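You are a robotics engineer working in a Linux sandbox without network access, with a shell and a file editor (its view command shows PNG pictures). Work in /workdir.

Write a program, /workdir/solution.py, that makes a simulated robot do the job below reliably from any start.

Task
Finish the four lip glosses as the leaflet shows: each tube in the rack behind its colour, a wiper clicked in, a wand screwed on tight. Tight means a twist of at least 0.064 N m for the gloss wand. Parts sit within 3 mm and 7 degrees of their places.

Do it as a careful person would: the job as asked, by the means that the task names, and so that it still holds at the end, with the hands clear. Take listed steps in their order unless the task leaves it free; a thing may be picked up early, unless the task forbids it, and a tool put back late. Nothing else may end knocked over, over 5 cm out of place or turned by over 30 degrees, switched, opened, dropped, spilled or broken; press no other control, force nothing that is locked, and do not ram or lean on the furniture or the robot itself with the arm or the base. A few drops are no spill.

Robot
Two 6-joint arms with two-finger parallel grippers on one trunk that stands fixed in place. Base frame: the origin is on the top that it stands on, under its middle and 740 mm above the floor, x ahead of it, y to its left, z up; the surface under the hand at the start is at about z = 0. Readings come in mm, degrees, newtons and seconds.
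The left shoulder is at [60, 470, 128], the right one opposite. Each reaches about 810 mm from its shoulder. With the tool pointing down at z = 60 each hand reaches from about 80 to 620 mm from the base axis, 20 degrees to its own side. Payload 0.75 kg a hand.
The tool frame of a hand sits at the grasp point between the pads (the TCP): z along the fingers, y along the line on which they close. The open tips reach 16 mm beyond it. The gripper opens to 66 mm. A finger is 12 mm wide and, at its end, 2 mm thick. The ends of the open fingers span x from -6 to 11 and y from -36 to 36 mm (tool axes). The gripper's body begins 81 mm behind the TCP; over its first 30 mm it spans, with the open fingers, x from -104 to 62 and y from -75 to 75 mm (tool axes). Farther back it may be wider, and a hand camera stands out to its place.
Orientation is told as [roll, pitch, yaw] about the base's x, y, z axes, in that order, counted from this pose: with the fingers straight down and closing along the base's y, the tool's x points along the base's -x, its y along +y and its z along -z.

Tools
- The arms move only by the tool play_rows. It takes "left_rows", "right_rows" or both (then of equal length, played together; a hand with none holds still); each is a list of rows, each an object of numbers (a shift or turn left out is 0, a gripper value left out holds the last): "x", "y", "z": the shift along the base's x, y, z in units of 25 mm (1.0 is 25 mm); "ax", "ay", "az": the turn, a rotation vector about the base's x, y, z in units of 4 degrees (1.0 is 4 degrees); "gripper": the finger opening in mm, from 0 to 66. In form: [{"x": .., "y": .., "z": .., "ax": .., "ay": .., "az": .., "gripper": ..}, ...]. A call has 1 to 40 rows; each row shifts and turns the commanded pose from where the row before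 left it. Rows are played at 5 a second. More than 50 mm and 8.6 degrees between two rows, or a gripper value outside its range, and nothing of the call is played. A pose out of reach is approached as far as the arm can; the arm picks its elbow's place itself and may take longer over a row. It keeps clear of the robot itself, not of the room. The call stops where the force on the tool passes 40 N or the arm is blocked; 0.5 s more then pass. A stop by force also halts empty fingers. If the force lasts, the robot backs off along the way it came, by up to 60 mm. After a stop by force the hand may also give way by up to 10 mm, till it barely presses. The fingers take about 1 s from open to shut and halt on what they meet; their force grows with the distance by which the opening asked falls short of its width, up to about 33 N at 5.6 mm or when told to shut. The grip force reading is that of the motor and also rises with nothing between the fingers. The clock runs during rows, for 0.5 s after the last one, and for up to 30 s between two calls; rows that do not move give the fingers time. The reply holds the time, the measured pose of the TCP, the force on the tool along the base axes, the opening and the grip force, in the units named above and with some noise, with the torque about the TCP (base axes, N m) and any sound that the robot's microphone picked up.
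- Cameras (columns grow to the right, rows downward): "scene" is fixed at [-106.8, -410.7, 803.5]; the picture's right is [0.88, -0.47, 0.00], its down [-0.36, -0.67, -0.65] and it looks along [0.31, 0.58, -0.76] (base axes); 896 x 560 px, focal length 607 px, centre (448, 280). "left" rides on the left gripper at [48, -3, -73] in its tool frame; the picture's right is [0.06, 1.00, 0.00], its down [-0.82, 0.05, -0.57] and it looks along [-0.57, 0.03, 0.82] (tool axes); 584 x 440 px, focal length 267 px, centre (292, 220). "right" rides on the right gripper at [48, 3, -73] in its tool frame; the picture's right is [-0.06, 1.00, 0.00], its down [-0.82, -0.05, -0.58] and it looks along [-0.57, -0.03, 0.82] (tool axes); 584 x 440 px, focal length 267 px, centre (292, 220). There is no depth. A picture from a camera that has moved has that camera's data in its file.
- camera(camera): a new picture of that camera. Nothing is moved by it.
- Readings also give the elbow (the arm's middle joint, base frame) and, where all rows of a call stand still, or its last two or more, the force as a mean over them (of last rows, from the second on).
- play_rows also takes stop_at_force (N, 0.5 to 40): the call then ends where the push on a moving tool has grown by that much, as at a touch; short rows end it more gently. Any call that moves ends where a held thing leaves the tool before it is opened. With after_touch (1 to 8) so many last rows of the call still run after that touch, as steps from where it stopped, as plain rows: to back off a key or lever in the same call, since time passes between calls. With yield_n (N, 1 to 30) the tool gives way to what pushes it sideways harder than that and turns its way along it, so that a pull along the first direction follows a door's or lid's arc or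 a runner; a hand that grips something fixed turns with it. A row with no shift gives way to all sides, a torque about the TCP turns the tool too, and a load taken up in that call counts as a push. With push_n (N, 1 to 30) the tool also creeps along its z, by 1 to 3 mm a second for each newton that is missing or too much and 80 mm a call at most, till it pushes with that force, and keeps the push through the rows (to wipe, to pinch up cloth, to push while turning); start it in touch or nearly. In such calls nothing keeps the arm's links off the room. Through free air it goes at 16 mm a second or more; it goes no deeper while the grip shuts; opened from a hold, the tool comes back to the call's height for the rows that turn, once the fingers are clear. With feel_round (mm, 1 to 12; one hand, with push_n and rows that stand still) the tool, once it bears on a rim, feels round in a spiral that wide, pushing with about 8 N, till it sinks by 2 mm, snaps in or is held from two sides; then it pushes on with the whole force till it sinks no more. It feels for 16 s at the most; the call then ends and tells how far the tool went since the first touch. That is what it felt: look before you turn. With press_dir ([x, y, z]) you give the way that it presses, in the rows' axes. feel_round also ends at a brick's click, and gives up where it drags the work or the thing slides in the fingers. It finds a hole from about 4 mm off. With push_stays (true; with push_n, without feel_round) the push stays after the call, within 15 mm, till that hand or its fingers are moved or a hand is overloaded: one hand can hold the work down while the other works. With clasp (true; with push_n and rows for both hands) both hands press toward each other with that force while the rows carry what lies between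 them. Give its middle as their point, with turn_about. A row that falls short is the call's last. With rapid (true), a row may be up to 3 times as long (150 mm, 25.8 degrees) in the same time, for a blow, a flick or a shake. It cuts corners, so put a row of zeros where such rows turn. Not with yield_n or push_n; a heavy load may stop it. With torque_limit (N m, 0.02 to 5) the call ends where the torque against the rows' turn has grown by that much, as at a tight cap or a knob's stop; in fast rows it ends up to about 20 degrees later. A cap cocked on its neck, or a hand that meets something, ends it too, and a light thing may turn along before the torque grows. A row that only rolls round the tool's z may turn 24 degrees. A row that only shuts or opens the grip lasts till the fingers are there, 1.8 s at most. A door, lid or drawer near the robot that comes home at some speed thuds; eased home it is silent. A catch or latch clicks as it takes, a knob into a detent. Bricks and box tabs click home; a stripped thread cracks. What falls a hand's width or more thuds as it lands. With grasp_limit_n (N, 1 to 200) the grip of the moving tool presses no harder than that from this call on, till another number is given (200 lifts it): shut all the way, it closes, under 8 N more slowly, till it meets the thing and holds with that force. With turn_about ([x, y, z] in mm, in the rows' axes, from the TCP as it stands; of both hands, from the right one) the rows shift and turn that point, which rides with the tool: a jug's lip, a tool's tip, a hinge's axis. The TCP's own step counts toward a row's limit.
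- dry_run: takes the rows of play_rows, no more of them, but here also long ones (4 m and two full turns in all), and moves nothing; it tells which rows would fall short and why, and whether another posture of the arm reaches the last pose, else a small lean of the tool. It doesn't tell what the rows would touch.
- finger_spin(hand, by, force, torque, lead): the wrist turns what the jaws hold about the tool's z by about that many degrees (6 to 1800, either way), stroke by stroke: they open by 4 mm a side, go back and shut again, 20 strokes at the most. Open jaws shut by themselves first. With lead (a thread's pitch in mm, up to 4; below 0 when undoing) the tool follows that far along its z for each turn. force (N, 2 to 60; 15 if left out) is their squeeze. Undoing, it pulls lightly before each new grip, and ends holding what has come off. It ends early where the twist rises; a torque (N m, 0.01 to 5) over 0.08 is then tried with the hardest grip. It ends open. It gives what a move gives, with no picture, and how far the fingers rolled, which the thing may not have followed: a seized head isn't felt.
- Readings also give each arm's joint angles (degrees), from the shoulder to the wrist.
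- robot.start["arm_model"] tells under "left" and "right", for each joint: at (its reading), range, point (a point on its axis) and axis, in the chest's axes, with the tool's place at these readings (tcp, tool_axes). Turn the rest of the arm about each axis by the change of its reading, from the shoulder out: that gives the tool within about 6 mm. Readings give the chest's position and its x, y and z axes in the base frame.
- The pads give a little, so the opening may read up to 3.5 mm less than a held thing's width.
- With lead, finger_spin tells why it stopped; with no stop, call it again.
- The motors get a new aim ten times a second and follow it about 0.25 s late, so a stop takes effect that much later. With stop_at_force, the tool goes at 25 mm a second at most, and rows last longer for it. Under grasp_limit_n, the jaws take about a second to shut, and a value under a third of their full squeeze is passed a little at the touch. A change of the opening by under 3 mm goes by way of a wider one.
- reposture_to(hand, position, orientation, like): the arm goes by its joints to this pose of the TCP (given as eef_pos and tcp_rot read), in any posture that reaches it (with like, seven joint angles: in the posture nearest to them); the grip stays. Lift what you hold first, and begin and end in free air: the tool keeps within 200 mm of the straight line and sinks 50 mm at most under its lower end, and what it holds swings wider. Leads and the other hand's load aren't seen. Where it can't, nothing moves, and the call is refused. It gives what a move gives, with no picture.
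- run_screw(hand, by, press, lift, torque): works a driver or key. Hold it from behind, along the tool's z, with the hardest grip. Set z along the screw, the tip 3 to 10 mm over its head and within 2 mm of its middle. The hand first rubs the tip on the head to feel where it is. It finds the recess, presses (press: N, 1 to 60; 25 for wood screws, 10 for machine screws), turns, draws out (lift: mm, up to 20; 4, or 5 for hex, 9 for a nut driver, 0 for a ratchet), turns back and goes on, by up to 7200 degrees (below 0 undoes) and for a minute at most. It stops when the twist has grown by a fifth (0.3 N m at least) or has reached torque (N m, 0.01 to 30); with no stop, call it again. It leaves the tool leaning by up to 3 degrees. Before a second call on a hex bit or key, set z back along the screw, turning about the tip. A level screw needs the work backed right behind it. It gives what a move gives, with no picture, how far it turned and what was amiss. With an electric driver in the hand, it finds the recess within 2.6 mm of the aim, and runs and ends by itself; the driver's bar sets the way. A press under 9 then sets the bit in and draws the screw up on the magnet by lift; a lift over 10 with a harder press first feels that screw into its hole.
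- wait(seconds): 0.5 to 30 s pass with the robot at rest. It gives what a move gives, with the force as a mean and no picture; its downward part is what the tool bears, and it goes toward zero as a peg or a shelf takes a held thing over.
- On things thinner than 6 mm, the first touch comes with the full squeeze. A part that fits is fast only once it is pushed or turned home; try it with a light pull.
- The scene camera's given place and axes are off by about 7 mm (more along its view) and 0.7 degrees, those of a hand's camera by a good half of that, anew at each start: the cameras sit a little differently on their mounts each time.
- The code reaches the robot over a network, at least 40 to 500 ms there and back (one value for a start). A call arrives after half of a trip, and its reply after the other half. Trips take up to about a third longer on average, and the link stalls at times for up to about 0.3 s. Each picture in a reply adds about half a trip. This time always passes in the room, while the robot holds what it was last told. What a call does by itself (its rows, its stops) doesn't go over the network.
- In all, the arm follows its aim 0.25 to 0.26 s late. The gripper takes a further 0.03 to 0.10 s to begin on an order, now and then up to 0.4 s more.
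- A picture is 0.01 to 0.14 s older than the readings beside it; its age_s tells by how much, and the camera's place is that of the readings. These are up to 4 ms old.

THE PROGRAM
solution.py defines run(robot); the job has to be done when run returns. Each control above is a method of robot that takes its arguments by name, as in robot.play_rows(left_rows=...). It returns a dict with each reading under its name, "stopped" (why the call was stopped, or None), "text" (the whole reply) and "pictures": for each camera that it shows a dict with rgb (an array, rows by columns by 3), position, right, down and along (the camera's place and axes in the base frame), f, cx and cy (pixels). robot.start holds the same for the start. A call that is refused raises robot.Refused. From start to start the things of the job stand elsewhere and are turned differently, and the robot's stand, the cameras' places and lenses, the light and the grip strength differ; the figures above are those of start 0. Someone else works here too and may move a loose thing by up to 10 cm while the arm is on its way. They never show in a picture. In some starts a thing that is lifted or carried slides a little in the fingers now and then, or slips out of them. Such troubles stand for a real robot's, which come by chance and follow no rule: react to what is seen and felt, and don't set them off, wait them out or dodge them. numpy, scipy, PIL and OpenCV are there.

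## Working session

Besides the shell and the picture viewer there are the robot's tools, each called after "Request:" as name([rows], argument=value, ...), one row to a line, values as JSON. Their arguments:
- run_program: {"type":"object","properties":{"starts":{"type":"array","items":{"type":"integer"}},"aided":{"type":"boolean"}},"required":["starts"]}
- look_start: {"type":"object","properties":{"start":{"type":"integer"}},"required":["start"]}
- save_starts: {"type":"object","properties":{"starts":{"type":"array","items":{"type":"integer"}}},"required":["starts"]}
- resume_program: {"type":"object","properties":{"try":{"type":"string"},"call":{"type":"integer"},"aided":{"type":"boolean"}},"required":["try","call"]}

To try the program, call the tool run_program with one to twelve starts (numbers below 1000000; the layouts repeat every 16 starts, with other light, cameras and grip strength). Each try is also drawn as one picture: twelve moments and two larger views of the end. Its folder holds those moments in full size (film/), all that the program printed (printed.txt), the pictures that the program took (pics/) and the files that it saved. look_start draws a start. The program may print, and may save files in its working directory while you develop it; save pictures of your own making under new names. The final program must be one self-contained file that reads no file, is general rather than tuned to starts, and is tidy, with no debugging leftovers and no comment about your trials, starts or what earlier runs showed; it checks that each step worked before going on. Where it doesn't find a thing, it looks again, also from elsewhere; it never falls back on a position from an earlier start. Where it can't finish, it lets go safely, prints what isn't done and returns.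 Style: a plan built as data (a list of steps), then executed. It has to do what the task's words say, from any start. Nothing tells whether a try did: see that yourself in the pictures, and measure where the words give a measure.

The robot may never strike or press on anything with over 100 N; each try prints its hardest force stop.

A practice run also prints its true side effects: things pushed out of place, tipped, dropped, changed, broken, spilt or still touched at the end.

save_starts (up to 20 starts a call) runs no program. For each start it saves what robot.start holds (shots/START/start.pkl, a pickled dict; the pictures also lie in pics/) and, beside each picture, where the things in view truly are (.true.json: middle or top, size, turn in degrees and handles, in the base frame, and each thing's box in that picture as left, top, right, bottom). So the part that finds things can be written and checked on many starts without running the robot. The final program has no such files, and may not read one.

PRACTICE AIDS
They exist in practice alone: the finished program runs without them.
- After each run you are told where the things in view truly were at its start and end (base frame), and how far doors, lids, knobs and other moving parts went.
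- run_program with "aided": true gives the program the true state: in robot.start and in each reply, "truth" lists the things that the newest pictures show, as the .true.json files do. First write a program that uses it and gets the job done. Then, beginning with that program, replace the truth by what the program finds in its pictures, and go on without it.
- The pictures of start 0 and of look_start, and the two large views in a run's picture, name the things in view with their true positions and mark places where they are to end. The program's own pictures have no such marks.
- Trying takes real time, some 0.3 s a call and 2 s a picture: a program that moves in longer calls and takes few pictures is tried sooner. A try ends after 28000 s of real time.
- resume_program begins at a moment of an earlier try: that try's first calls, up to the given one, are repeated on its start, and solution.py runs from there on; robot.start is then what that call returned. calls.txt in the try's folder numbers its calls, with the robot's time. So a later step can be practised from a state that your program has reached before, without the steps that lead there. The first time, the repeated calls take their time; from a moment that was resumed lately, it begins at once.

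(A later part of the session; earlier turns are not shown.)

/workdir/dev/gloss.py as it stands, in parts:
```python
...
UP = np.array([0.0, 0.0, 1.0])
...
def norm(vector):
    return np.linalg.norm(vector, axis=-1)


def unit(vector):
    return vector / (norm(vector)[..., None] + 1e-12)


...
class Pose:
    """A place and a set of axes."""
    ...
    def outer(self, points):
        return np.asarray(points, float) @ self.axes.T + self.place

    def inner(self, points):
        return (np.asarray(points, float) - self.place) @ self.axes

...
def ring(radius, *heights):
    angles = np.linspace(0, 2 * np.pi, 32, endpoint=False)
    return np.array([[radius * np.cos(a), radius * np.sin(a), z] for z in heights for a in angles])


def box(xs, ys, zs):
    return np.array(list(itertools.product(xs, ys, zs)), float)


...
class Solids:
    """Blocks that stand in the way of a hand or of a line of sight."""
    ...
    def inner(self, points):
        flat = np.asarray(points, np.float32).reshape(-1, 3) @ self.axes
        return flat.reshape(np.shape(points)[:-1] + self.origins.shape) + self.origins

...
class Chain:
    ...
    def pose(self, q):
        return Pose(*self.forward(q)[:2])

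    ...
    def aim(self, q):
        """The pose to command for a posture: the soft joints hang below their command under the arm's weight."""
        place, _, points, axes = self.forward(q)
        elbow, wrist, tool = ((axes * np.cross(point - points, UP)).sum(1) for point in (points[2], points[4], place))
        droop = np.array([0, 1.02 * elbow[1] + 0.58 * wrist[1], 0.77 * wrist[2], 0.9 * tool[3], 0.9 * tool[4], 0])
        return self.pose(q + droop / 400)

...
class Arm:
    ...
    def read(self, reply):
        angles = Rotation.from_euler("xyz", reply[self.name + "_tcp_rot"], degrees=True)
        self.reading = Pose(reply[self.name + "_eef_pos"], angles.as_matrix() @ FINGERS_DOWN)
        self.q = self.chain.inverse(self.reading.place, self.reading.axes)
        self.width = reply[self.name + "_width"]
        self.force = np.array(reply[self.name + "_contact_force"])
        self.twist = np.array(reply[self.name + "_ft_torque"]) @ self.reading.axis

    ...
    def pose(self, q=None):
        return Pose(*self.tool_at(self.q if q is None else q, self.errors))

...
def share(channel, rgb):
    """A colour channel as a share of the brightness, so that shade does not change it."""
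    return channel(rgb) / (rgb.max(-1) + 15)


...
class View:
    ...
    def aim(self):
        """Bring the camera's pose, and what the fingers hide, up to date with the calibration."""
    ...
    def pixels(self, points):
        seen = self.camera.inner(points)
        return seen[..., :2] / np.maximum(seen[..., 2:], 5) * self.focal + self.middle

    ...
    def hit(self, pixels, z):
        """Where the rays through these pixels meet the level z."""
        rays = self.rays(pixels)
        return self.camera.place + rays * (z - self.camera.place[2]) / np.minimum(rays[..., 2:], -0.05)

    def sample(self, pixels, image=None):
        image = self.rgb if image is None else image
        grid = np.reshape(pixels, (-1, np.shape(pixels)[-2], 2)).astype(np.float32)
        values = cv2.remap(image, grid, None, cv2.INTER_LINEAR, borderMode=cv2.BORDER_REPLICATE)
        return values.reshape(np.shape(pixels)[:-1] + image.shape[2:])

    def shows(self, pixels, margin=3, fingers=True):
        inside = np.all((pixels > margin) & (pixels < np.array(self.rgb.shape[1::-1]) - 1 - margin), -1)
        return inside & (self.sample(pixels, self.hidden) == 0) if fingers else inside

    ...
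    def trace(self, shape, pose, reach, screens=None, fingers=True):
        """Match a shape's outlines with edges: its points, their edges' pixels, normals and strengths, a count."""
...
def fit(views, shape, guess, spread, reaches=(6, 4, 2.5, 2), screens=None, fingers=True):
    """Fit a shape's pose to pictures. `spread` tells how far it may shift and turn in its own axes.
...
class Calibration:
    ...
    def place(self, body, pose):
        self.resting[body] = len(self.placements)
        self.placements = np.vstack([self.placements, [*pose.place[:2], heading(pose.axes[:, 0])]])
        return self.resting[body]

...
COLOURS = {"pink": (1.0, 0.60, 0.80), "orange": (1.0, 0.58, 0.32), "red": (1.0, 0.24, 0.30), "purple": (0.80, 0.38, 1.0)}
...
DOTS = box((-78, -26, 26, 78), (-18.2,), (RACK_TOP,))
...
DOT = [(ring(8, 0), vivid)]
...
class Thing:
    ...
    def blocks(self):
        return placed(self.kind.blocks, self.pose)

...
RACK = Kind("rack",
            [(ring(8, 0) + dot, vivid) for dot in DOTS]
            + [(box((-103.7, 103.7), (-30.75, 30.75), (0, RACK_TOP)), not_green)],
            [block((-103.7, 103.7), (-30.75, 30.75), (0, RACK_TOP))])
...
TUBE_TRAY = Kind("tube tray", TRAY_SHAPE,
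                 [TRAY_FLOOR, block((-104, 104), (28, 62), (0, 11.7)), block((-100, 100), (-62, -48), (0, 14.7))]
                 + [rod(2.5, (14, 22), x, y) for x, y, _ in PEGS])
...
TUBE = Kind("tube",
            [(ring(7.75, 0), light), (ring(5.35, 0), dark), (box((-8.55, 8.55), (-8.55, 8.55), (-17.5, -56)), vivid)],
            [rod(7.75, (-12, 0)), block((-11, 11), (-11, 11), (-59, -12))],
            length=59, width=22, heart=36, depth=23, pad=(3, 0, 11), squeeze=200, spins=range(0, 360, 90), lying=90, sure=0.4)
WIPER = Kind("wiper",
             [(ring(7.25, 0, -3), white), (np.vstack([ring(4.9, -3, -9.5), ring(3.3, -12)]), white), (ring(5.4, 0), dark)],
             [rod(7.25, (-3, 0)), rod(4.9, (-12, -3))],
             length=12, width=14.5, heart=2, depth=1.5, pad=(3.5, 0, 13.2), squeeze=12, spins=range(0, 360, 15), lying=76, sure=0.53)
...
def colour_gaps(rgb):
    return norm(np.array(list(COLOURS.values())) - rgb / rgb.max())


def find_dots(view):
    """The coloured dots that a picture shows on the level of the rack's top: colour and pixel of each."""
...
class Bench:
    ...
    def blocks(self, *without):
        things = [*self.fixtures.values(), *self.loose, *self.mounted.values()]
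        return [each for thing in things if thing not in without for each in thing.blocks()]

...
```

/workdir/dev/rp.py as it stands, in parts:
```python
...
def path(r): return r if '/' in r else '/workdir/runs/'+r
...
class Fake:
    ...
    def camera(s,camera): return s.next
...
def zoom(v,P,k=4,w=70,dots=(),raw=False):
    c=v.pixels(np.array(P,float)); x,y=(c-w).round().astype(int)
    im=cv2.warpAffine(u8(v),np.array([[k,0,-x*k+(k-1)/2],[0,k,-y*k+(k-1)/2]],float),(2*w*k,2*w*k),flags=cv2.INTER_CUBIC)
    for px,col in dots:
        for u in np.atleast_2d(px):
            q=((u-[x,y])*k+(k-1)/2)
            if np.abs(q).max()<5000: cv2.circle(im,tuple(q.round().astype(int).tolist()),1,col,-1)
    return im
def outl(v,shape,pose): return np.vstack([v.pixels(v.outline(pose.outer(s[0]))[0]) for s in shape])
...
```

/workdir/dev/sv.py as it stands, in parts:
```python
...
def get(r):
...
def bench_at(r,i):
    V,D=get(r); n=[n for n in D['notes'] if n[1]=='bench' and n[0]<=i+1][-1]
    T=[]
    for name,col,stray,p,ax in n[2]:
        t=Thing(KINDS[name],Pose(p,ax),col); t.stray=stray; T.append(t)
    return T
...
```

View /tmp/s.png

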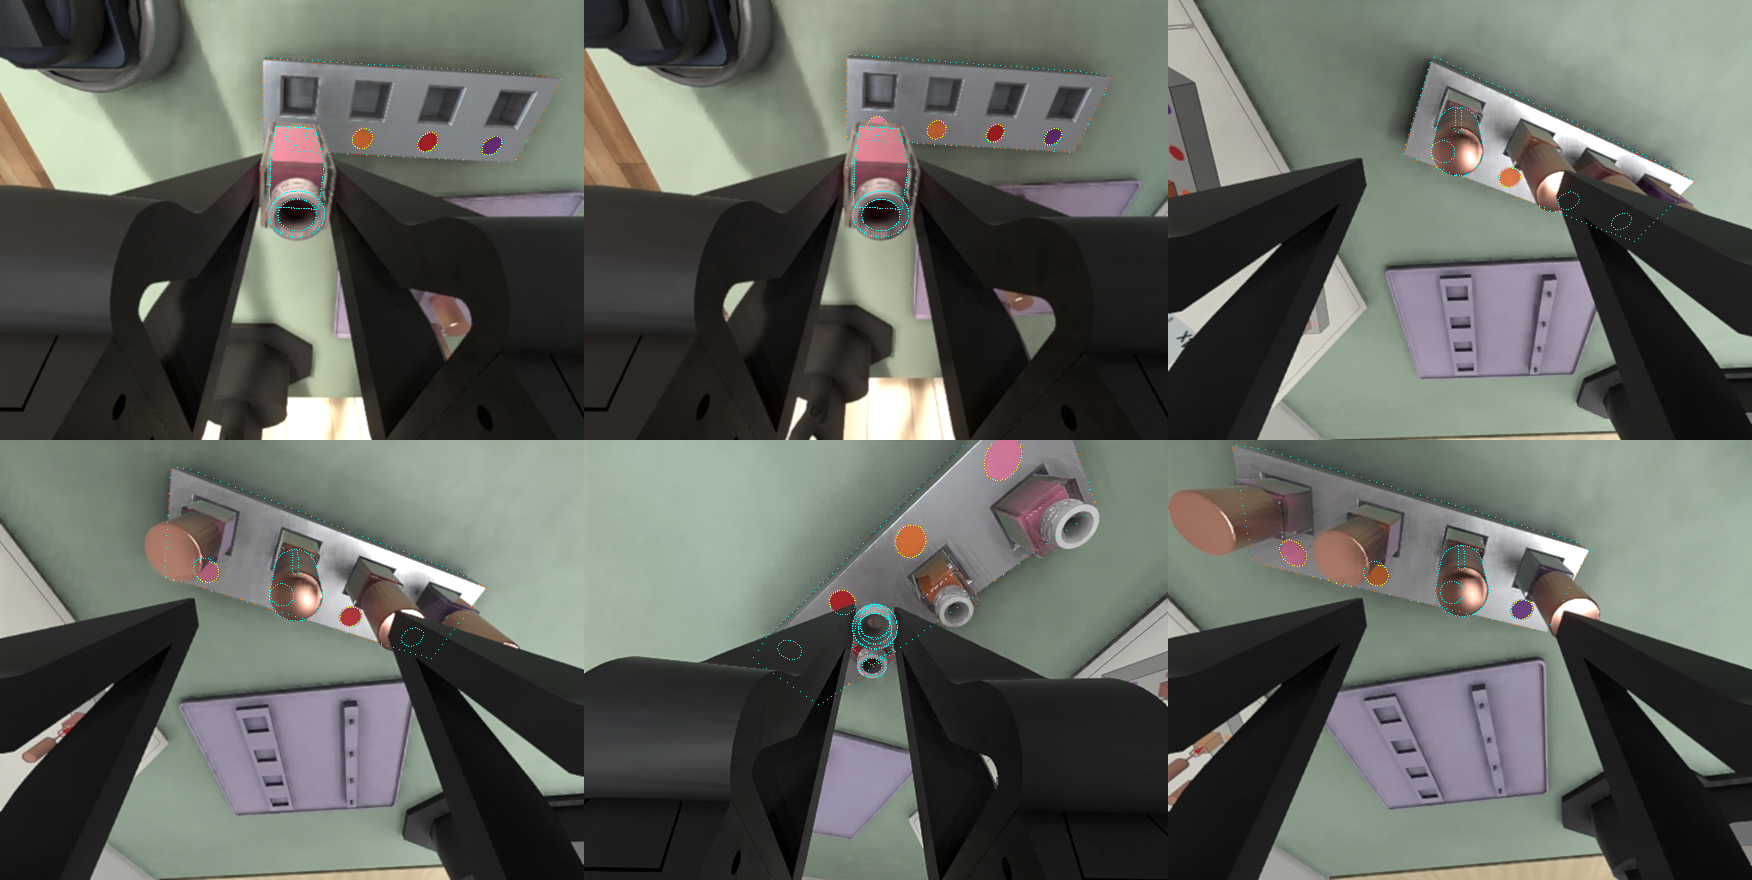

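```bash
cd /workdir/dev; cat > t31.py <<'EOF'
from sv import *
import re
# size bias: fit with free depth, compare range to truth relative to the rack/other things in the same picture
def tr(v,name,c):
    T=[t for t in v.truth if name in t['name'] and 'tray' not in t['name']]
    if not T: return None
    t=min(T,key=lambda t:norm(np.array(t['centre'])-c)); return t if norm(np.array(t['centre'])-c)<16 else None
for r in ('018_start2','018_start4','018_start9','018_start15'):
    V,D=get(r); out=collections.defaultdict(list)
    for i,v in V.items():
        if len(v.matches)<2 or v.matches[0][0] is v.matches[-1][0] : continue
        held=max([m for m in v.matches if m[0] is v.matches[0][0]],key=lambda m:m[2]); tgt=v.matches[-1]
        e=[]
        for k,p,s in (held,tgt):
            c=p.outer([0,0,-k.length/2]); t=tr(v,k.name,c)
            if t is None: break
            e.append((c if k is not TUBE else p.place-UP*29.5)-np.array(t['centre'])-(UP*.5 if k is TUBE else 0)*-1)
        else:
            out[held[0].name].append(np.r_[(e[0]-e[1])@v.tool.axes,e[0][2],e[1][2]])
    for k,x in out.items(): print(r,k,len(x),'held-target in tool axes',np.mean(x,0),np.std(x,0))
    L=open(path(r)+'/trace.txt').read().split('\n'); kind=None; s=''
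    for j,l in enumerate(L):
        m=re.search(r'mount  (\w+) (\w+)',l)
        if m: s+='\n  '+m[1]+' '+m[2]+':'
        if 'let_in ->' in l:
            q=re.search(r'settle -> \[(.*)\]',L[j-1]); q=np.array(q[1].split(),float) if q else np.zeros(6)
            s+=' %s(%.1f)'%(l.split()[-1],norm(q[:2]))
    print(s)
EOF
python t31.py
```

```text
018_start2 wiper 28 held-target in tool axes [ 1.79 -0.15 -2.63  2.01 -0.62] [0.5  0.44 0.63 0.6  0.16]
018_start2 wand 4 held-target in tool axes [-0.6  -0.11  0.6  -0.35  0.2 ] [0.1  0.37 0.68 0.29 0.43]

  tube pink: 3.18(1.1) 3.28(1.6) 1.36(0.3) 21.06(0.2)
  tube orange: 3.59(0.3) 19.69(0.3)
  tube red: 22.81(0.2)
  tube purple: 21.73(0.7)
  wiper pink: 6.04(0.6)
  wiper orange: 4.34(0.5)
  wiper red: -1.59(0.4) 3.11(0.4) -2.36(0.5) 2.36(0.5) 1.81(0.6) -1.17(0.5) -1.76(0.4) 1.62(0.5) 6.89(1.2)
  wiper red: 5.05(0.5)
  wiper purple: 3.40(0.7) -1.62(0.7) -2.41(0.3) 1.21(0.7) 0.76(0.6) 1.37(0.4) -1.78(0.4) 0.84(0.4) 6.41(0.6)
  wiper purple: 2.69(0.1) 2.28(0.6) -2.28(0.7) 2.32(0.6) 2.14(0.5) -1.98(0.4) 1.43(0.4) -2.02(0.4) 7.14(0.5)
  wiper purple: 4.67(0.5)
  wand pink: 49.41(0.2)
  wand orange: 48.71(0.9)
  wand red: 50.24(1.4)
  wand purple: 50.53(0.1)
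018_start4 wiper 20 held-target in tool axes [ 1.56  0.26 -2.44  2.02 -0.34] [0.5  0.3  0.6  0.43 0.24]
018_start4 wand 4 held-target in tool axes [-0.4  -0.34 -0.27  0.3  -0.13] [0.45 0.39 0.72 0.69 0.35]

  tube pink: 21.14(0.1)
  tube orange: 22.55(0.3)
  tube red: 22.36(0.2)
  tube purple: 21.47(0.5)
  wiper pink: 6.09(0.5)
  wiper orange: 4.61(0.4)
  wiper red: 3.59(0.5) 2.87(0.2) 2.71(0.6) 3.21(0.4) 2.96(0.4) 3.06(0.6) -1.04(0.3) 1.12(0.2) 6.50(0.5)
  wiper red: 3.35(0.0) 2.85(0.6) 3.47(0.4) 3.72(0.4) 3.34(0.1) -1.97(0.5) -1.05(0.4) 1.99(0.4) 5.80(0.3)
  wiper red: 4.51(0.6)
  wiper purple: 5.18(0.4)
  wand pink: 49.61(0.3)
  wand orange: -0.73(0.2) 39.76(0.7)
  wand red: 47.89(0.6)
  wand purple: 9.67(1.6)
  wand purple: 49.70(0.2)
  wand purple: 51.29(0.5)
  wand purple: 50.33(0.7)
018_start9 wiper 9 held-target in tool axes [ 0.89  0.1  -0.19 -0.51 -0.6 ] [0.54 0.26 1.71 1.76 0.38]
018_start9 wand 2 held-target in tool axes [ 0.36 -0.13  1.15 -0.95  0.22] [0.03 0.18 0.51 0.31 0.23]

  tube pink: 21.02(0.1)
  tube orange: 22.67(0.5)
  tube red: 21.68(0.6)
  tube purple: 18.87(0.2)
  wiper pink: 5.64(0.4)
  wiper orange: 3.39(0.1) 4.43(0.1)
  wiper red: -1.83(0.4) -1.23(0.7) -1.48(0.5) -3.42(0.4) 1.78(1.1) 7.59(0.7)
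  wiper red:
  wiper red:
  wiper red:
  wiper purple:
  wiper purple:
  wiper purple:
  wiper purple:
  wand pink: 50.29(1.9)
  wand orange: 39.99(0.2)
018_start15 wiper 8 held-target in tool axes [ 0.78 -0.03 -1.17  0.86 -0.25] [1.01 0.27 1.27 1.28 0.34]
018_start15 wand 3 held-target in tool axes [ 0.06  0.46 -0.88  0.59 -0.29] [0.53 0.51 0.22 0.3  0.11]

  tube pink: 22.25(0.5)
  tube pink:
  tube pink:
  tube pink: 23.69(0.6)
  tube orange:
  tube orange: 5.81(0.2) 23.92(0.5)
  tube red: 22.17(0.9)
  tube purple: 15.88(0.2)
  tube purple: -0.50(2.5) 24.22(0.6)
  wiper orange: 6.45(1.2)
  wiper red: 6.33(0.3)
  wiper purple: -3.23(1.6) -3.37(0.7) -1.32(0.8) 9.80(0.8)
  wiper purple: -1.48(1.9) 7.05(0.3)
  wand orange: 48.66(0.1)
  wand red: 48.55(0.5)
  wand purple: 48.27(0.4)
```

```bash
cd /workdir/dev; cat > t32.py <<'EOF'
from sv import *
ims=[]
for r,n in (('018_start2',(0,2)),('018_start4',(0,2)),('018_start9',(0,3)),('018_start15',(0,2))):
    V,D=get(r); W=[v for v in V.values() if len(v.matches)>1 and v.matches[0][0] is WIPER and v.matches[-1][0] is TUBE]
    for j in n:
        v=W[j]; k,p,s=max([m for m in v.matches if m[0] is WIPER],key=lambda m:m[2])
        im=zoom(v,p.place,6,36,[(outl(v,k.shape,p),(0,255,255))]); cv2.putText(im,'%s %d %.2f'%(r,v.i,s),(4,14),0,.45,(255,255,0),1); ims.append(im)
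cv2.imwrite('/tmp/s.png',np.vstack([np.hstack(ims[:4]),np.hstack(ims[4:])])[...,::-1])
t=[t for t in W[0].truth if 'wiper' in t['name']][0]; print(t)
EOF
python t32.py
```

```text
{'name': 'white wiper', 'centre': [246.0, 388.0, 21.0], 'size': [14.0, 14.0, 12.0], 'yaw': 87.0, 'tilt': 0, 'foot_top_z': [15.0, 27.0]}
```

View /tmp/s.png

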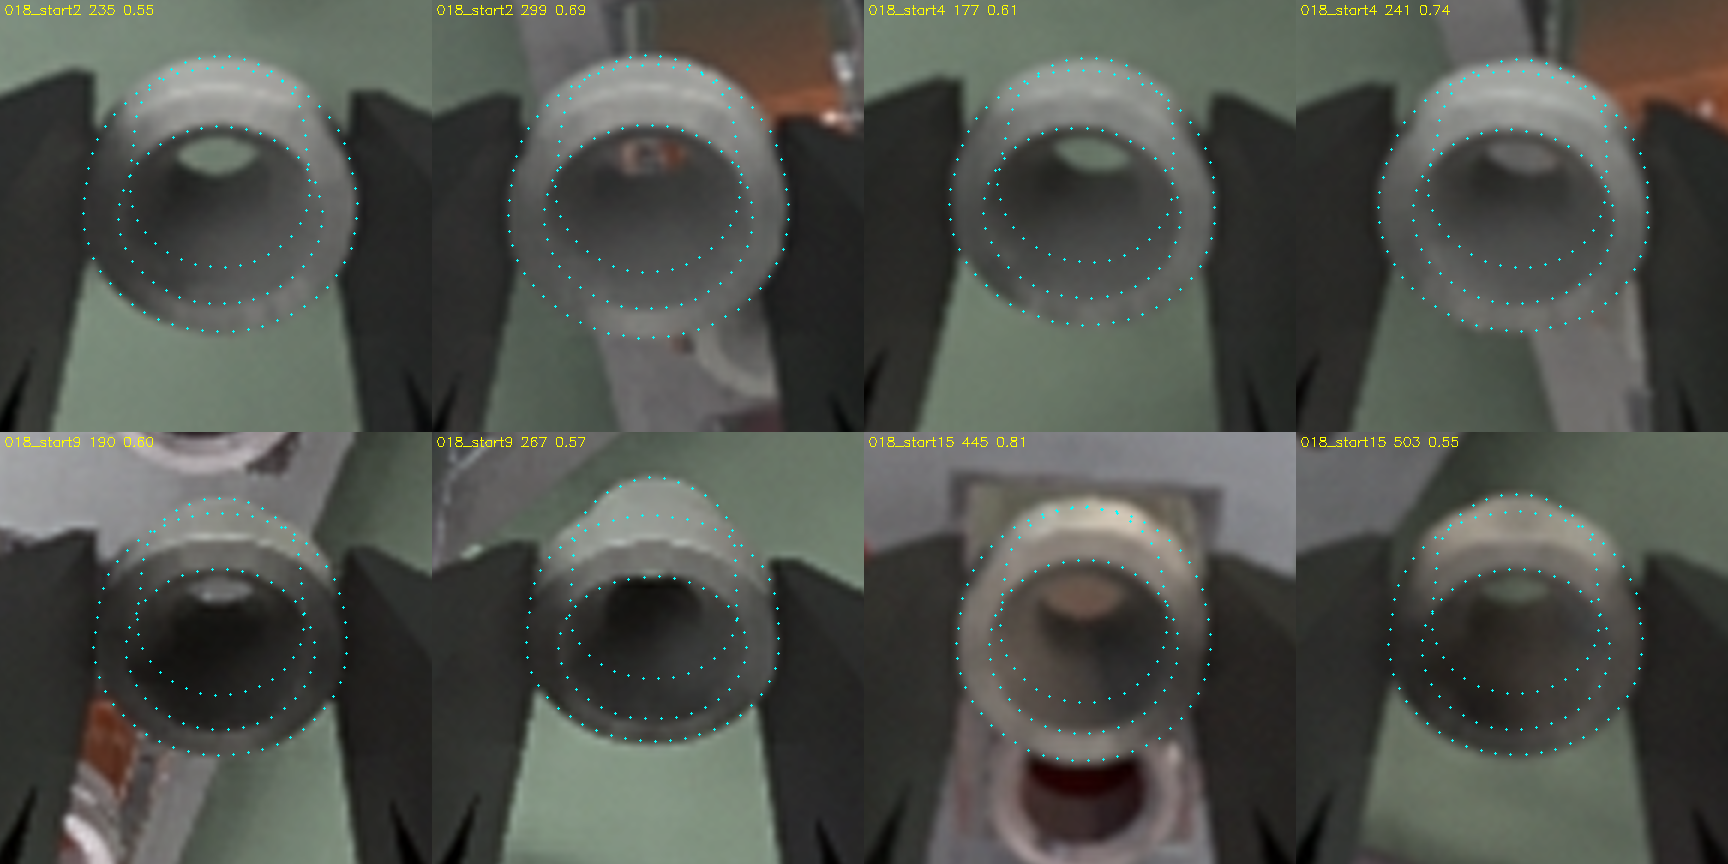

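```bash
cd /workdir/dev; cat > t33.py <<'EOF'
from sv import *
S=[]
def tr(v,name,c):
    T=[t for t in v.truth if name in t['name'] and 'tray' not in t['name']]
    if not T: return None
    t=min(T,key=lambda t:norm(np.array(t['centre'])-c)); return t if norm(np.array(t['centre'])-c)<16 else None
for r in ('018_start2','018_start4','018_start9','018_start15'):
    V,D=get(r); n=0
    for i,v in V.items():
        M=[m for m in v.matches if m[0] is WIPER]
        if not M: continue
        k,p,s=max(M,key=lambda m:m[2]); t=tr(v,'wiper',p.outer([0,0,-6]))
        if t is None or t['tilt']>4: continue
        held=v.width<16; cls='held' if held else 'peg' if p.place[2]<40 else 'seated'
        rack=[t for t in bench_at(r,i) if t.kind is RACK][0]
        dz=-0.7
        if cls!='peg':
            q,sc=fit([v],RACK.shape[:4],rack.pose,[3,3,3,.2,.2,1.5],(8,5,3,2),Solids(Thing(WIPER,p).blocks()))
            if len(find_dots(v))<2: continue
            dz=q.place[2]
        S.append((r,cls,v,p,t['centre'][2]+6+dz))
print(collections.Counter((s[0],s[1]) for s in S))
def shape(R,T,r,a,b,L=9.5,ch=white): return [(ring(R,0,-T),ch),(np.vstack([ring(a,-T,-L),ring(b,-12)]),ch),(ring(r,0),dark)]
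def ev(x,show=False,**k):
    sh=shape(*x,**k); tot=[]; E=collections.defaultdict(list)
    for r,cls,v,p,z in S:
        g=Pose(v.hit(v.pixels(p.place),z),p.axes)
        q,sc=fit([v],sh,g,[2,2,.01,1,3 if cls=='held' else 1,0],(3,2)); tot.append(sc)
        if show: E[cls,r].append((fit([v],sh,g,[4,4,4,1,3 if cls=='held' else 1,0],(4,3,2))[0].place[2]-z,sc))
    if show:
        for k in sorted(E): print(k,len(E[k]),np.mean(E[k],0),np.std(E[k],0))
    return np.mean(tot)
x=np.array([7.25,3,5.4,4.9,3.3]); print(ev(x,True))
for it in range(2):
    for j in range(5):
        c=[x+np.eye(5)[j]*d for d in (-.5,-.25,-.12,0,.12,.25,.5)]; sc=[ev(y) for y in c]; x=c[int(np.argmax(sc))]
    print(x,max(sc))
ev(x,True); print('glass',ev(x,True,ch=glass))
EOF
time python t33.py
```

```text
Counter({('018_start2', 'held'): 19, ('018_start4', 'held'): 18, ('018_start2', 'peg'): 14, ('018_start4', 'peg'): 12, ('018_start15', 'peg'): 8, ('018_start9', 'peg'): 6, ('018_start9', 'held'): 6, ('018_start15', 'seated'): 6, ('018_start2', 'seated'): 4, ('018_start4', 'seated'): 4, ('018_start15', 'held'): 4, ('018_start9', 'seated'): 3})
('held', '018_start15') 4 [2.23 0.64] [0.88 0.12]
('held', '018_start2') 19 [3.37 0.6 ] [0.61 0.05]
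('held', '018_start4') 18 [3.   0.61] [0.34 0.04]
('held', '018_start9') 6 [2.51 0.53] [0.64 0.03]
('peg', '018_start15') 8 [2.28 0.87] [0.51 0.04]
('peg', '018_start2') 14 [3.57 0.8 ] [0.34 0.1 ]
('peg', '018_start4') 12 [2.84 0.84] [0.38 0.07]
('peg', '018_start9') 6 [2.84 0.85] [0.48 0.08]
('seated', '018_start15') 6 [1.11 0.87] [0.96 0.03]
('seated', '018_start2') 4 [1.61 0.87] [0.23 0.02]
('seated', '018_start4') 4 [2.01 0.87] [0.28 0.03]
('seated', '018_start9') 3 [2.03 0.88] [0.12 0.02]
0.7334335352553835
[7.5  3.5  5.52 5.4  3.8 ] 0.8209013103549399
[7.5  3.   5.52 5.65 4.3 ] 0.8346861513326517
('held', '018_start15') 4 [-0.34  0.74] [1.11 0.11]
('held', '018_start2') 19 [0.17 0.72] [0.59 0.04]
('held', '018_start4') 18 [-0.2   0.75] [0.25 0.04]
('held', '018_start9') 6 [-0.69  0.6 ] [0.59 0.03]
('peg', '018_start15') 8 [-0.81  0.93] [0.45 0.04]
('peg', '018_start2') 14 [0.37 0.94] [0.56 0.04]
('peg', '018_start4') 12 [-0.27  0.95] [0.35 0.01]
('peg', '018_start9') 6 [-0.06  0.94] [0.43 0.04]
('seated', '018_start15') 6 [-1.09  0.89] [1.09 0.06]
('seated', '018_start2') 4 [-0.62  0.92] [0.26 0.01]
('seated', '018_start4') 4 [-0.36  0.93] [0.37 0.02]
('seated', '018_start9') 3 [-0.44  0.93] [0.18 0.  ]
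('held', '018_start15') 4 [-0.36  0.8 ] [1.19 0.09]
('held', '018_start2') 19 [0.24 0.75] [0.6  0.04]
('held', '018_start4') 18 [-0.16  0.79] [0.31 0.03]
('held', '018_start9') 6 [-0.98  0.82] [0.58 0.03]
('peg', '018_start15') 8 [-1.    0.92] [0.52 0.05]
('peg', '018_start2') 14 [0.28 0.92] [0.64 0.06]
('peg', '018_start4') 12 [-0.38  0.94] [0.41 0.03]
('peg', '018_start9') 6 [-0.15  0.92] [0.54 0.06]
('seated', '018_start15') 6 [-1.03  0.89] [0.94 0.05]
('seated', '018_start2') 4 [-0.64  0.91] [0.32 0.  ]
('seated', '018_start4') 4 [-0.44  0.93] [0.34 0.01]
('seated', '018_start9') 3 [-0.46  0.92] [0.13 0.01]
glass 0.8557530987877813
real	1m57.568s
user	1m48.308s
sys	0m6.313s
```

```bash
cd /workdir/dev; cat > t34.py <<'EOF'
from sv import *
S=[]
def tr(v,name,c):
    T=[t for t in v.truth if name in t['name'] and 'tray' not in t['name']]
    if not T: return None
    t=min(T,key=lambda t:norm(np.array(t['centre'])-c)); return t if norm(np.array(t['centre'])-c)<16 else None
for r in ('018_start2','018_start4','018_start9','018_start15'):
    V,D=get(r); cnt=collections.Counter()
    for i,v in V.items():
        M=[m for m in v.matches if m[0] is TUBE]
        if not M: continue
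        k,p,s=max(M,key=lambda m:m[2]); t=tr(v,'tube',p.outer([0,0,-29.5]))
        if t is None or t['tilt']>4: continue
        T=bench_at(r,i); rack=[t for t in T if t.kind is RACK][0]
        cls='held' if p.place[2]>80 else 'seated' if abs(rack.pose.inner(p.place)[1])<15 else 'nest'
        dz=-0.7; scr=None
        if cls=='seated': scr=Solids(rack.blocks()+[b for m in v.matches if m[0] is WIPER for b in Thing(WIPER,m[1]).blocks()])
        if cls=='nest': scr=Solids([b for t in T if t.kind is TUBE_TRAY for b in t.blocks()])
        if cls!='nest':
            if len(find_dots(v))<2: continue
            q,sc=fit([v],RACK.shape[:4],rack.pose,[3,3,3,.2,.2,1.5],(8,5,3,2),Solids(Thing(TUBE,p).blocks())); dz=q.place[2]
        cnt[cls]+=1
        if cnt[cls]<9: S.append((r,cls,v,p,(np.mean(t['foot_top_z'])+t['centre'][2])/2+29.3+dz if cls=='held' else 64+dz,scr))
def shape(R,r,w,a,b,W=None,ch=(light,dark,vivid)): 
    return [(ring(R,0),ch[0]),(ring(r,0),ch[1]),(box((-w,w),(-w,w),(-a,-b)),ch[2])]+([(box((-W,W),(-W,W),(-12,-59)),glass)] if W else [])
def ev(x,show=False,**k):
    sh=shape(*x,**k); tot=[]; E=collections.defaultdict(list)
    for r,cls,v,p,z,scr in S:
        g=Pose(v.hit(v.pixels(p.place),z),p.axes)
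        q,sc=fit([v],sh,g,[2,2,.01,1,3 if cls=='held' else 1,1],(3,2),scr); tot.append(sc)
        if show: E[cls,r].append((fit([v],sh,g,[4,4,4,1,3 if cls=='held' else 1,1],(4,3,2),scr)[0].place[2]-z,sc))
    if show:
        for k in sorted(E): print(k,len(E[k]),np.mean(E[k],0),np.std(E[k],0))
    return np.mean(tot)
x=np.array([7.75,5.35,8.55,17.5,56]); print(ev(x,True))
for it in range(2):
    for j in range(5):
        c=[x+np.eye(5)[j]*d*(4 if j>2 else 1) for d in (-.5,-.25,-.12,0,.12,.25,.5)]; sc=[ev(y) for y in c]; x=c[int(np.argmax(sc))]
    print(x,max(sc))
ev(x,True); print('W',[ev(x,W=w) for w in (10.5,10.75,11,11.25)])
ims=[]
for r,cls,v,p,z,scr in S[::7][:12]: ims.append(zoom(v,p.outer([0,0,-20]),4,50,[(outl(v,shape(*x),p),(0,255,255))]))
cv2.imwrite('/tmp/s.png',np.vstack([np.hstack(ims[i:i+4]) for i in (0,4,8)])[...,::-1])
EOF
time python t34.py
```

```text
('held', '018_start15') 8 [-1.27  0.45] [2.22 0.11]
('held', '018_start2') 8 [-0.72  0.58] [0.32 0.02]
('held', '018_start4') 8 [-0.04  0.6 ] [0.57 0.03]
('held', '018_start9') 8 [-1.35  0.53] [0.53 0.05]
('nest', '018_start15') 8 [0.9  0.57] [1.1  0.06]
('nest', '018_start2') 8 [1.25 0.59] [0.77 0.07]
('nest', '018_start4') 8 [-0.11  0.58] [0.91 0.07]
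('nest', '018_start9') 8 [0.17 0.59] [1.32 0.06]
('seated', '018_start15') 4 [0.68 0.62] [1.02 0.07]
('seated', '018_start2') 8 [2.55 0.62] [1.06 0.03]
('seated', '018_start4') 8 [2.13 0.61] [0.64 0.03]
('seated', '018_start9') 8 [1.77 0.67] [0.66 0.03]
0.5818440958173362
[ 7.87  5.35  8.3  17.98 55.  ] 0.617542496422556
[ 7.87  5.35  8.3  17.5  55.  ] 0.6175961097477777
('held', '018_start15') 8 [-0.06  0.49] [1.66 0.05]
('held', '018_start2') 8 [-0.29  0.61] [0.33 0.01]
('held', '018_start4') 8 [0.19 0.62] [0.5  0.03]
('held', '018_start9') 8 [-0.98  0.57] [0.4  0.03]
('nest', '018_start15') 8 [1.34 0.59] [0.77 0.08]
('nest', '018_start2') 8 [1.62 0.62] [0.63 0.09]
('nest', '018_start4') 8 [0.44 0.62] [0.68 0.09]
('nest', '018_start9') 8 [1.05 0.62] [0.81 0.08]
('seated', '018_start15') 4 [0.33 0.65] [0.69 0.07]
('seated', '018_start2') 8 [2.54 0.67] [1.   0.03]
('seated', '018_start4') 8 [2.61 0.66] [1.   0.02]
('seated', '018_start9') 8 [1.28 0.7 ] [0.43 0.04]
W [np.float64(0.5623110492390567), np.float64(0.5693915358286958), np.float64(0.573045404648634), np.float64(0.5584374371508889)]
real	1m44.184s
user	1m39.130s
sys	0m5.200s
```

View /tmp/s.png

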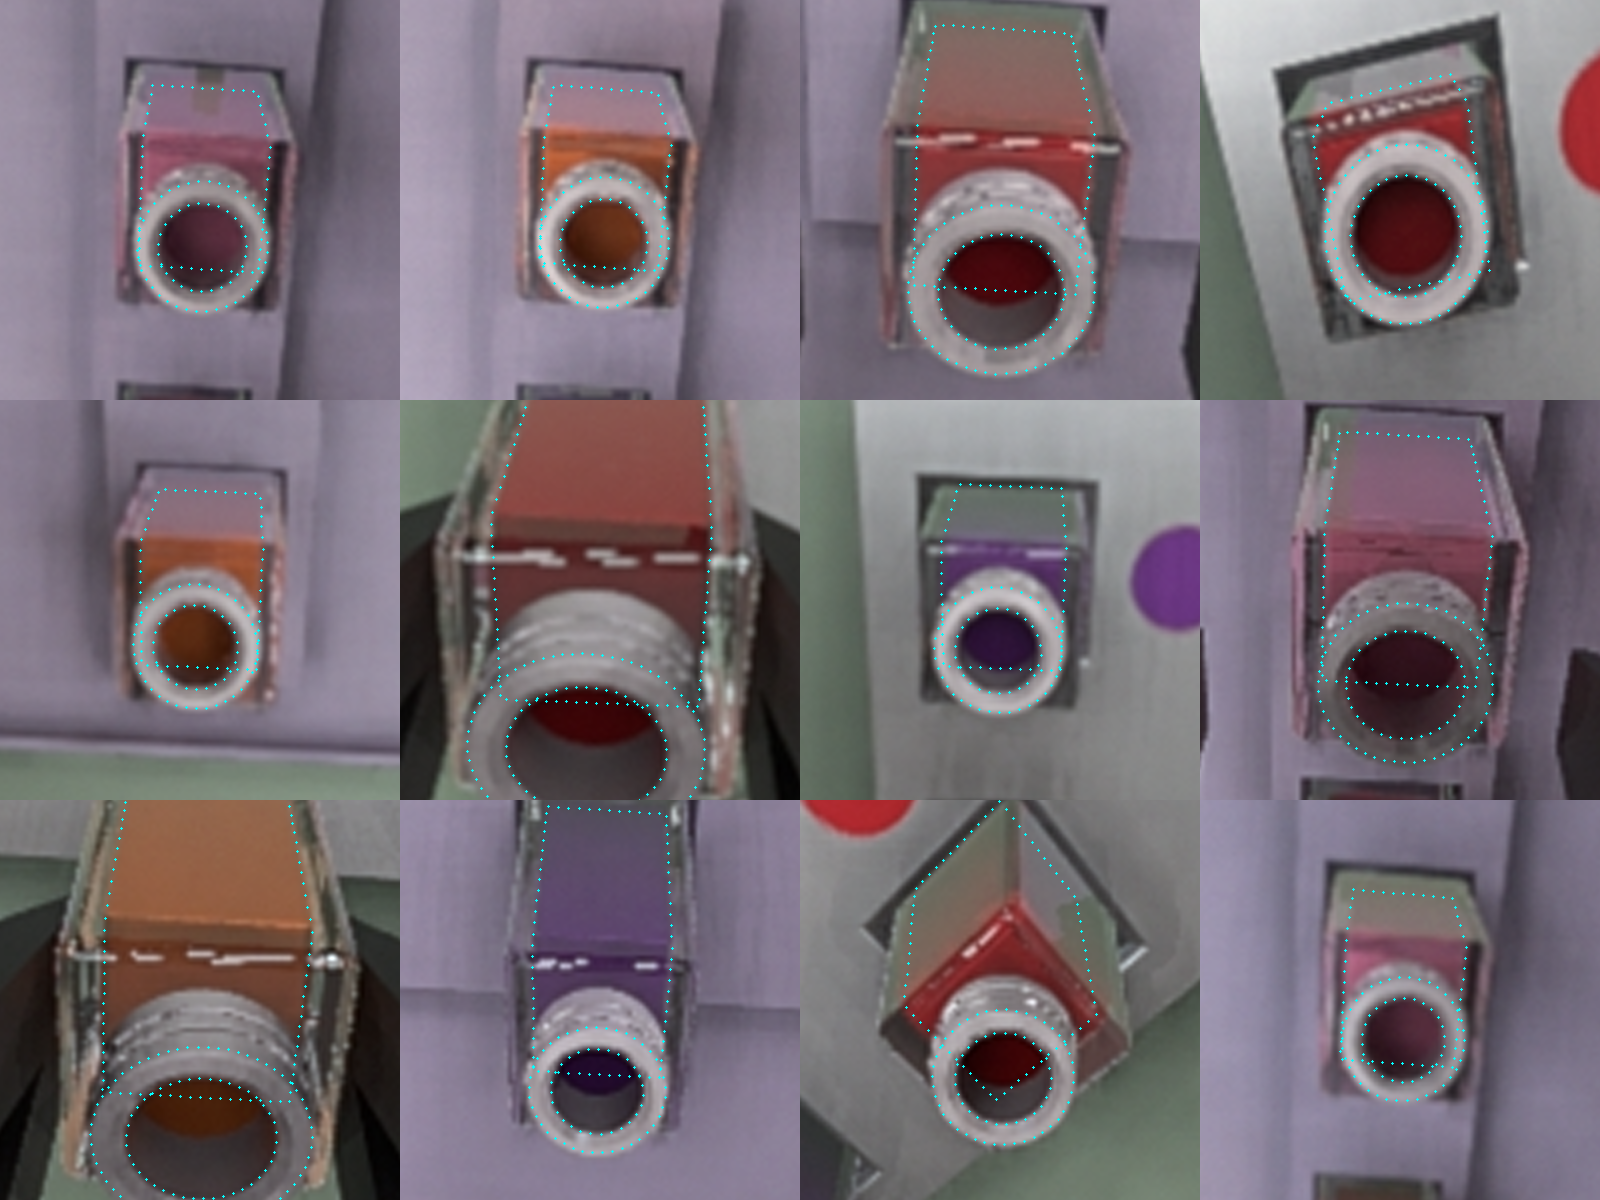

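```bash
cd /workdir/dev; cat > t35.py <<'EOF'
from sv import *
for r in ('018_start2','018_start4','018_start9','018_start15'):
    V,D=get(r); cols=collections.defaultdict(list); hit=collections.Counter(); tot=collections.Counter(); low=collections.defaultdict(list)
    n0=[n for n in D['notes'] if n[1]=='bench'][0]
    for i,v in V.items():
        if i>330: break
        T=bench_at(r,max(i,n0[0])); rack=[t for t in T if t.kind is RACK][0]
        if i<n0[0]: v.arm.errors=n0[3][v.arm.name=='right']; v.aim()
        found=find_dots(v)
        for c,d in zip(COLOURS,rack.pose.outer(DOTS)):
            if v.shows(v.pixels(d+ring(11,0)),3).all() and unit(v.camera.place-d)[2]>.5:
                rgb=np.median(v.sample(v.pixels(d+ring(4,0))),0); sd=v.sample(v.pixels(d+ring(4,0))).std(0).max()
                if sd>12: continue
                ok=any(n==c and norm(p-v.pixels(d))<5 for n,p in found); tot[c]+=1; hit[c]+=ok; cols[c].append(np.r_[rgb/rgb.max(),rgb.max(),share(vivid,rgb)])
                if not ok and (i<26 or len(low[c])<3): low[c].append(1); print('  miss',r,i,c,rgb,'share %.2f gap %.2f dist %.0f'%(share(vivid,rgb),colour_gaps(rgb)[list(COLOURS).index(c)],norm(v.camera.place-d)))
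    for c in COLOURS: print(r,c,hit[c],tot[c],np.median(cols[c],0))
EOF
python t35.py;  python sv.py 4 0.75 018_start9:2,4,6,8,10,12,15,17,19,21,23,25
```

```text
  miss 018_start2 2 purple [ 95.03  47.14 115.32] share 0.52 gap 0.04 dist 432
  miss 018_start2 4 purple [100.26  51.96 120.72] share 0.51 gap 0.06 dist 419
  miss 018_start2 10 red [168.62  39.38  46.27] share 0.70 gap 0.03 dist 367
  miss 018_start2 10 purple [107.72  56.89 130.38] share 0.51 gap 0.06 dist 360
  miss 018_start2 12 purple [ 98.01  50.9  118.66] share 0.51 gap 0.06 dist 368
018_start2 pink 33 33 [  1.     0.57   0.72 180.94   0.4 ]
018_start2 orange 35 35 [  1.     0.53   0.28 187.1    0.44]
018_start2 red 27 28 [  1.     0.25   0.28 154.21   0.69]
018_start2 purple 12 18 [  0.83   0.44   1.   120.59   0.5 ]
  miss 018_start4 2 red [134.37  29.97  34.31] share 0.70 gap 0.05 dist 405
  miss 018_start4 2 purple [ 88.32  44.4  105.01] share 0.51 gap 0.06 dist 391
  miss 018_start4 4 purple [ 93.9   50.69 110.12] share 0.48 gap 0.10 dist 369
  miss 018_start4 53 purple [ 90.7  43.9 106.2] share 0.51 gap 0.06 dist 327
018_start4 pink 25 25 [  1.     0.59   0.73 170.47   0.38]
018_start4 orange 35 35 [  1.     0.54   0.28 169.52   0.42]
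018_start4 red 30 31 [  1.     0.27   0.3  150.82   0.67]
018_start4 purple 16 20 [  0.84   0.44   1.   120.21   0.5 ]
  miss 018_start9 10 red [170.98  33.04  40.63] share 0.74 gap 0.08 dist 456
  miss 018_start9 15 purple [112.45  62.82 135.97] share 0.48 gap 0.09 dist 432
  miss 018_start9 17 purple [128.43  77.52 152.59] share 0.45 gap 0.13 dist 418
  miss 018_start9 23 purple [108.53  62.46 127.13] share 0.45 gap 0.12 dist 371
  miss 018_start9 25 purple [106.17  58.77 126.53] share 0.48 gap 0.09 dist 380
018_start9 pink 36 36 [  1.     0.6    0.75 196.2    0.37]
018_start9 orange 42 42 [  1.     0.55   0.3  195.16   0.42]
018_start9 red 48 49 [  1.     0.26   0.29 160.29   0.68]
018_start9 purple 30 38 [  0.82   0.41   1.   128.78   0.53]
  miss 018_start15 15 purple [108.52  56.68 122.08] share 0.48 gap 0.12 dist 446
  miss 018_start15 17 purple [112.76  65.03 126.44] share 0.43 gap 0.16 dist 417
  miss 018_start15 25 purple [ 92.68  49.61 109.39] share 0.48 gap 0.09 dist 401
  miss 018_start15 60 pink [204.95 128.98 138.41] share 0.35 gap 0.13 dist 218
  miss 018_start15 62 orange [14.85  4.38  6.14] share 0.35 gap 0.30 dist 271
  miss 018_start15 68 orange [15.38  5.42  7.4 ] share 0.33 gap 0.28 dist 271
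  miss 018_start15 155 red [179.65  72.69  77.7 ] share 0.55 gap 0.21 dist 348
  miss 018_start15 175 pink [222.14 134.49 146.17] share 0.37 gap 0.14 dist 218
  miss 018_start15 177 pink [19.08  6.35  8.8 ] share 0.37 gap 0.43 dist 271
  miss 018_start15 183 orange [16.63  4.62  7.02] share 0.38 gap 0.32 dist 276
  miss 018_start15 214 red [181.71  73.23  78.94] share 0.55 gap 0.21 dist 355
  miss 018_start15 266 red [13.1   2.9   0.87] share 0.36 gap 0.23 dist 269
018_start15 pink 39 43 [  1.     0.6    0.72 228.52   0.38]
018_start15 orange 52 58 [  1.     0.54   0.34 193.67   0.43]
018_start15 red 54 57 [  1.     0.31   0.34 155.4    0.63]
018_start15 purple 19 50 [  0.89   0.47   1.   108.     0.47]
```

View /tmp/s.png

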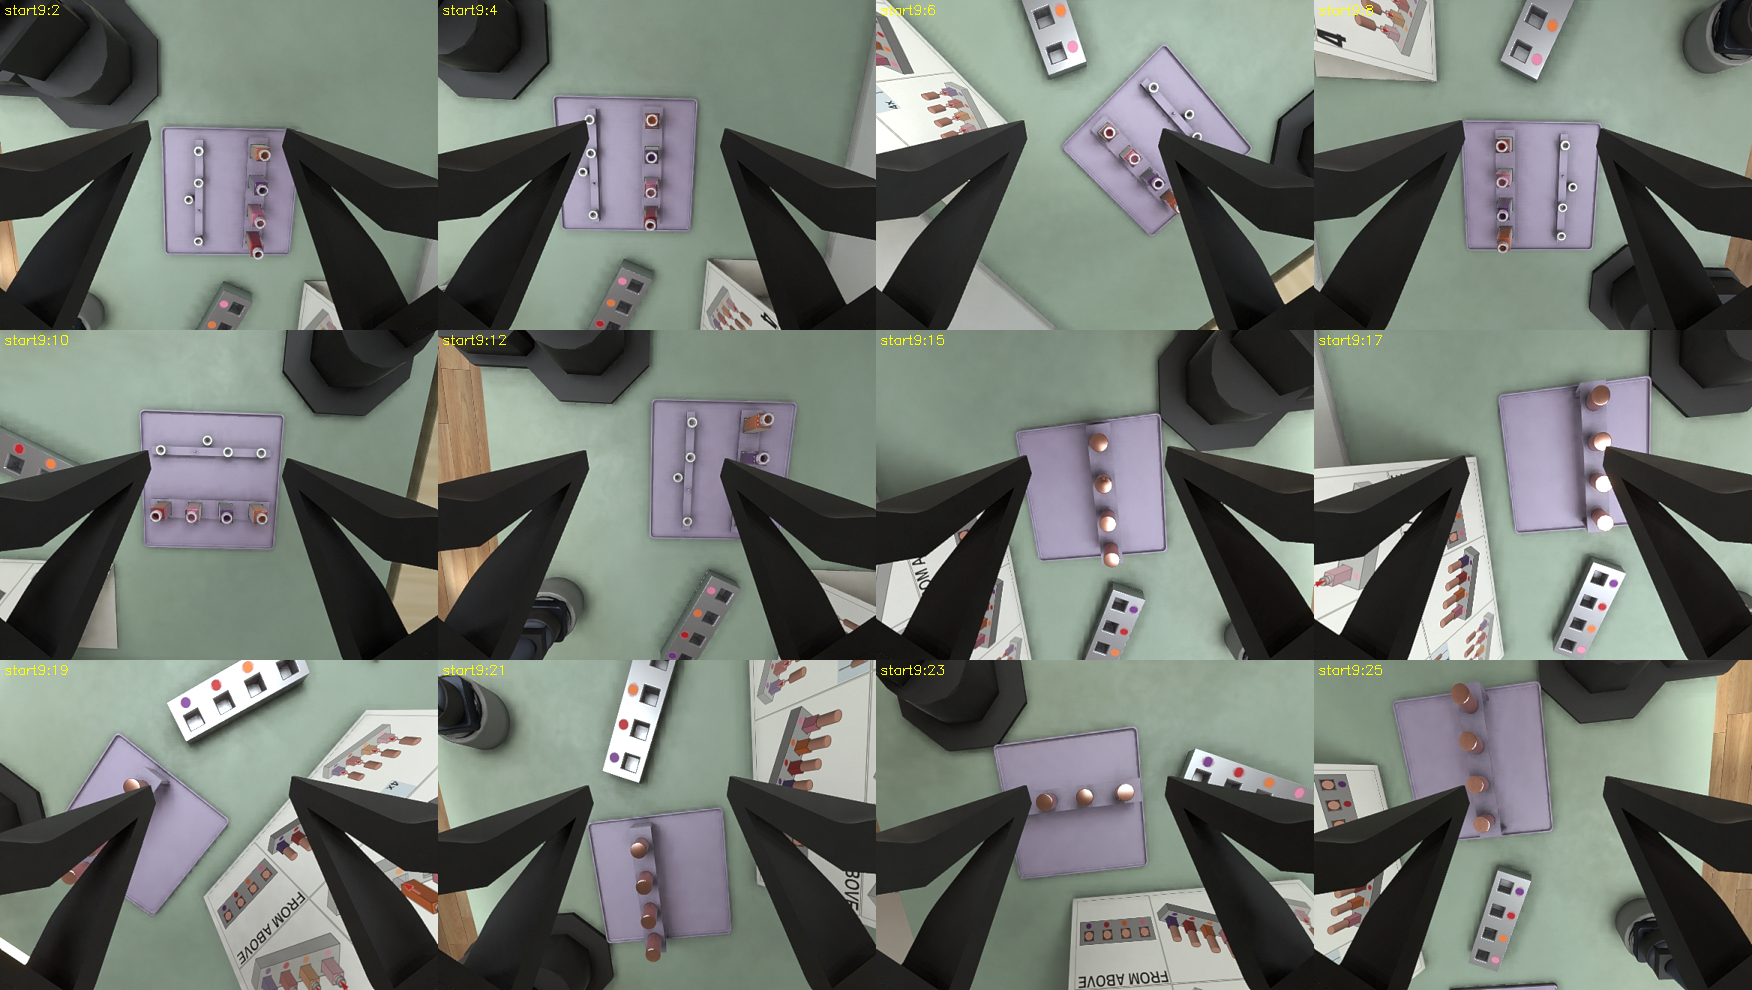

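```bash
cd /workdir/dev; cat > t36.py <<'EOF'
from sv import *
ims=[]
for r,I in (('018_start9',(17,23,25)),('018_start15',(60,64,15)),('018_start2',(10,12))):
    V,D=get(r); n0=[n for n in D['notes'] if n[1]=='bench'][0]
    for i in I:
        v=V[i]; rack=[t for t in bench_at(r,max(i,n0[0])) if t.kind is RACK][0]
        if i<n0[0]: v.arm.errors=n0[3][v.arm.name=='right']; v.aim()
        d=rack.pose.outer(DOTS[3]); mask=share(vivid,cv2.GaussianBlur(v.rgb,(0,0),.8))>.22
        for c in cv2.findContours(mask.astype('u1'),cv2.RETR_LIST,cv2.CHAIN_APPROX_NONE)[0]:
            px=c[:,0].astype(float)
            if norm(px.mean(0)-v.pixels(d))>8: continue
            P=v.hit(px,27); rad=norm(P-P.mean(0)); p,s=fit([v],DOT,Pose(P.mean(0)),[2,2,15,0,0,0],(3,2)); p2,s2=fit([v],[(ring(8,0),glass)],Pose(P.mean(0)),[2,2,15,0,0,0],(3,2))
            print(r,i,len(px),'%.1f %.2f'%(rad.mean(),rad.std()/rad.mean()),p.place[2].round(),round(s,2),p2.place[2].round(),round(s2,2))
        ims.append(zoom(v,d,8,20,[(outl(v,DOT,Pose(d)),(0,255,255))]))
cv2.imwrite('/tmp/s.png',np.vstack([np.hstack(ims[:4]),np.hstack(ims[4:])])[...,::-1])
EOF
python t36.py
```

```text
018_start9 17 26 6.4 0.07 26.0 0.56 27.0 0.91
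018_start9 23 32 6.4 0.05 24.0 0.57 26.0 0.88
018_start9 25 27 6.6 0.07 25.0 0.58 26.0 0.86
018_start15 60 53 7.2 0.03 25.0 0.66 25.0 0.89
018_start15 64 47 7.2 0.03 25.0 0.62 25.0 0.89
018_start15 15 27 6.5 0.08 27.0 0.59 27.0 0.83
018_start2 10 40 6.9 0.06 25.0 0.54 25.0 0.7
018_start2 12 29 6.8 0.06 25.0 0.58 26.0 0.72
```

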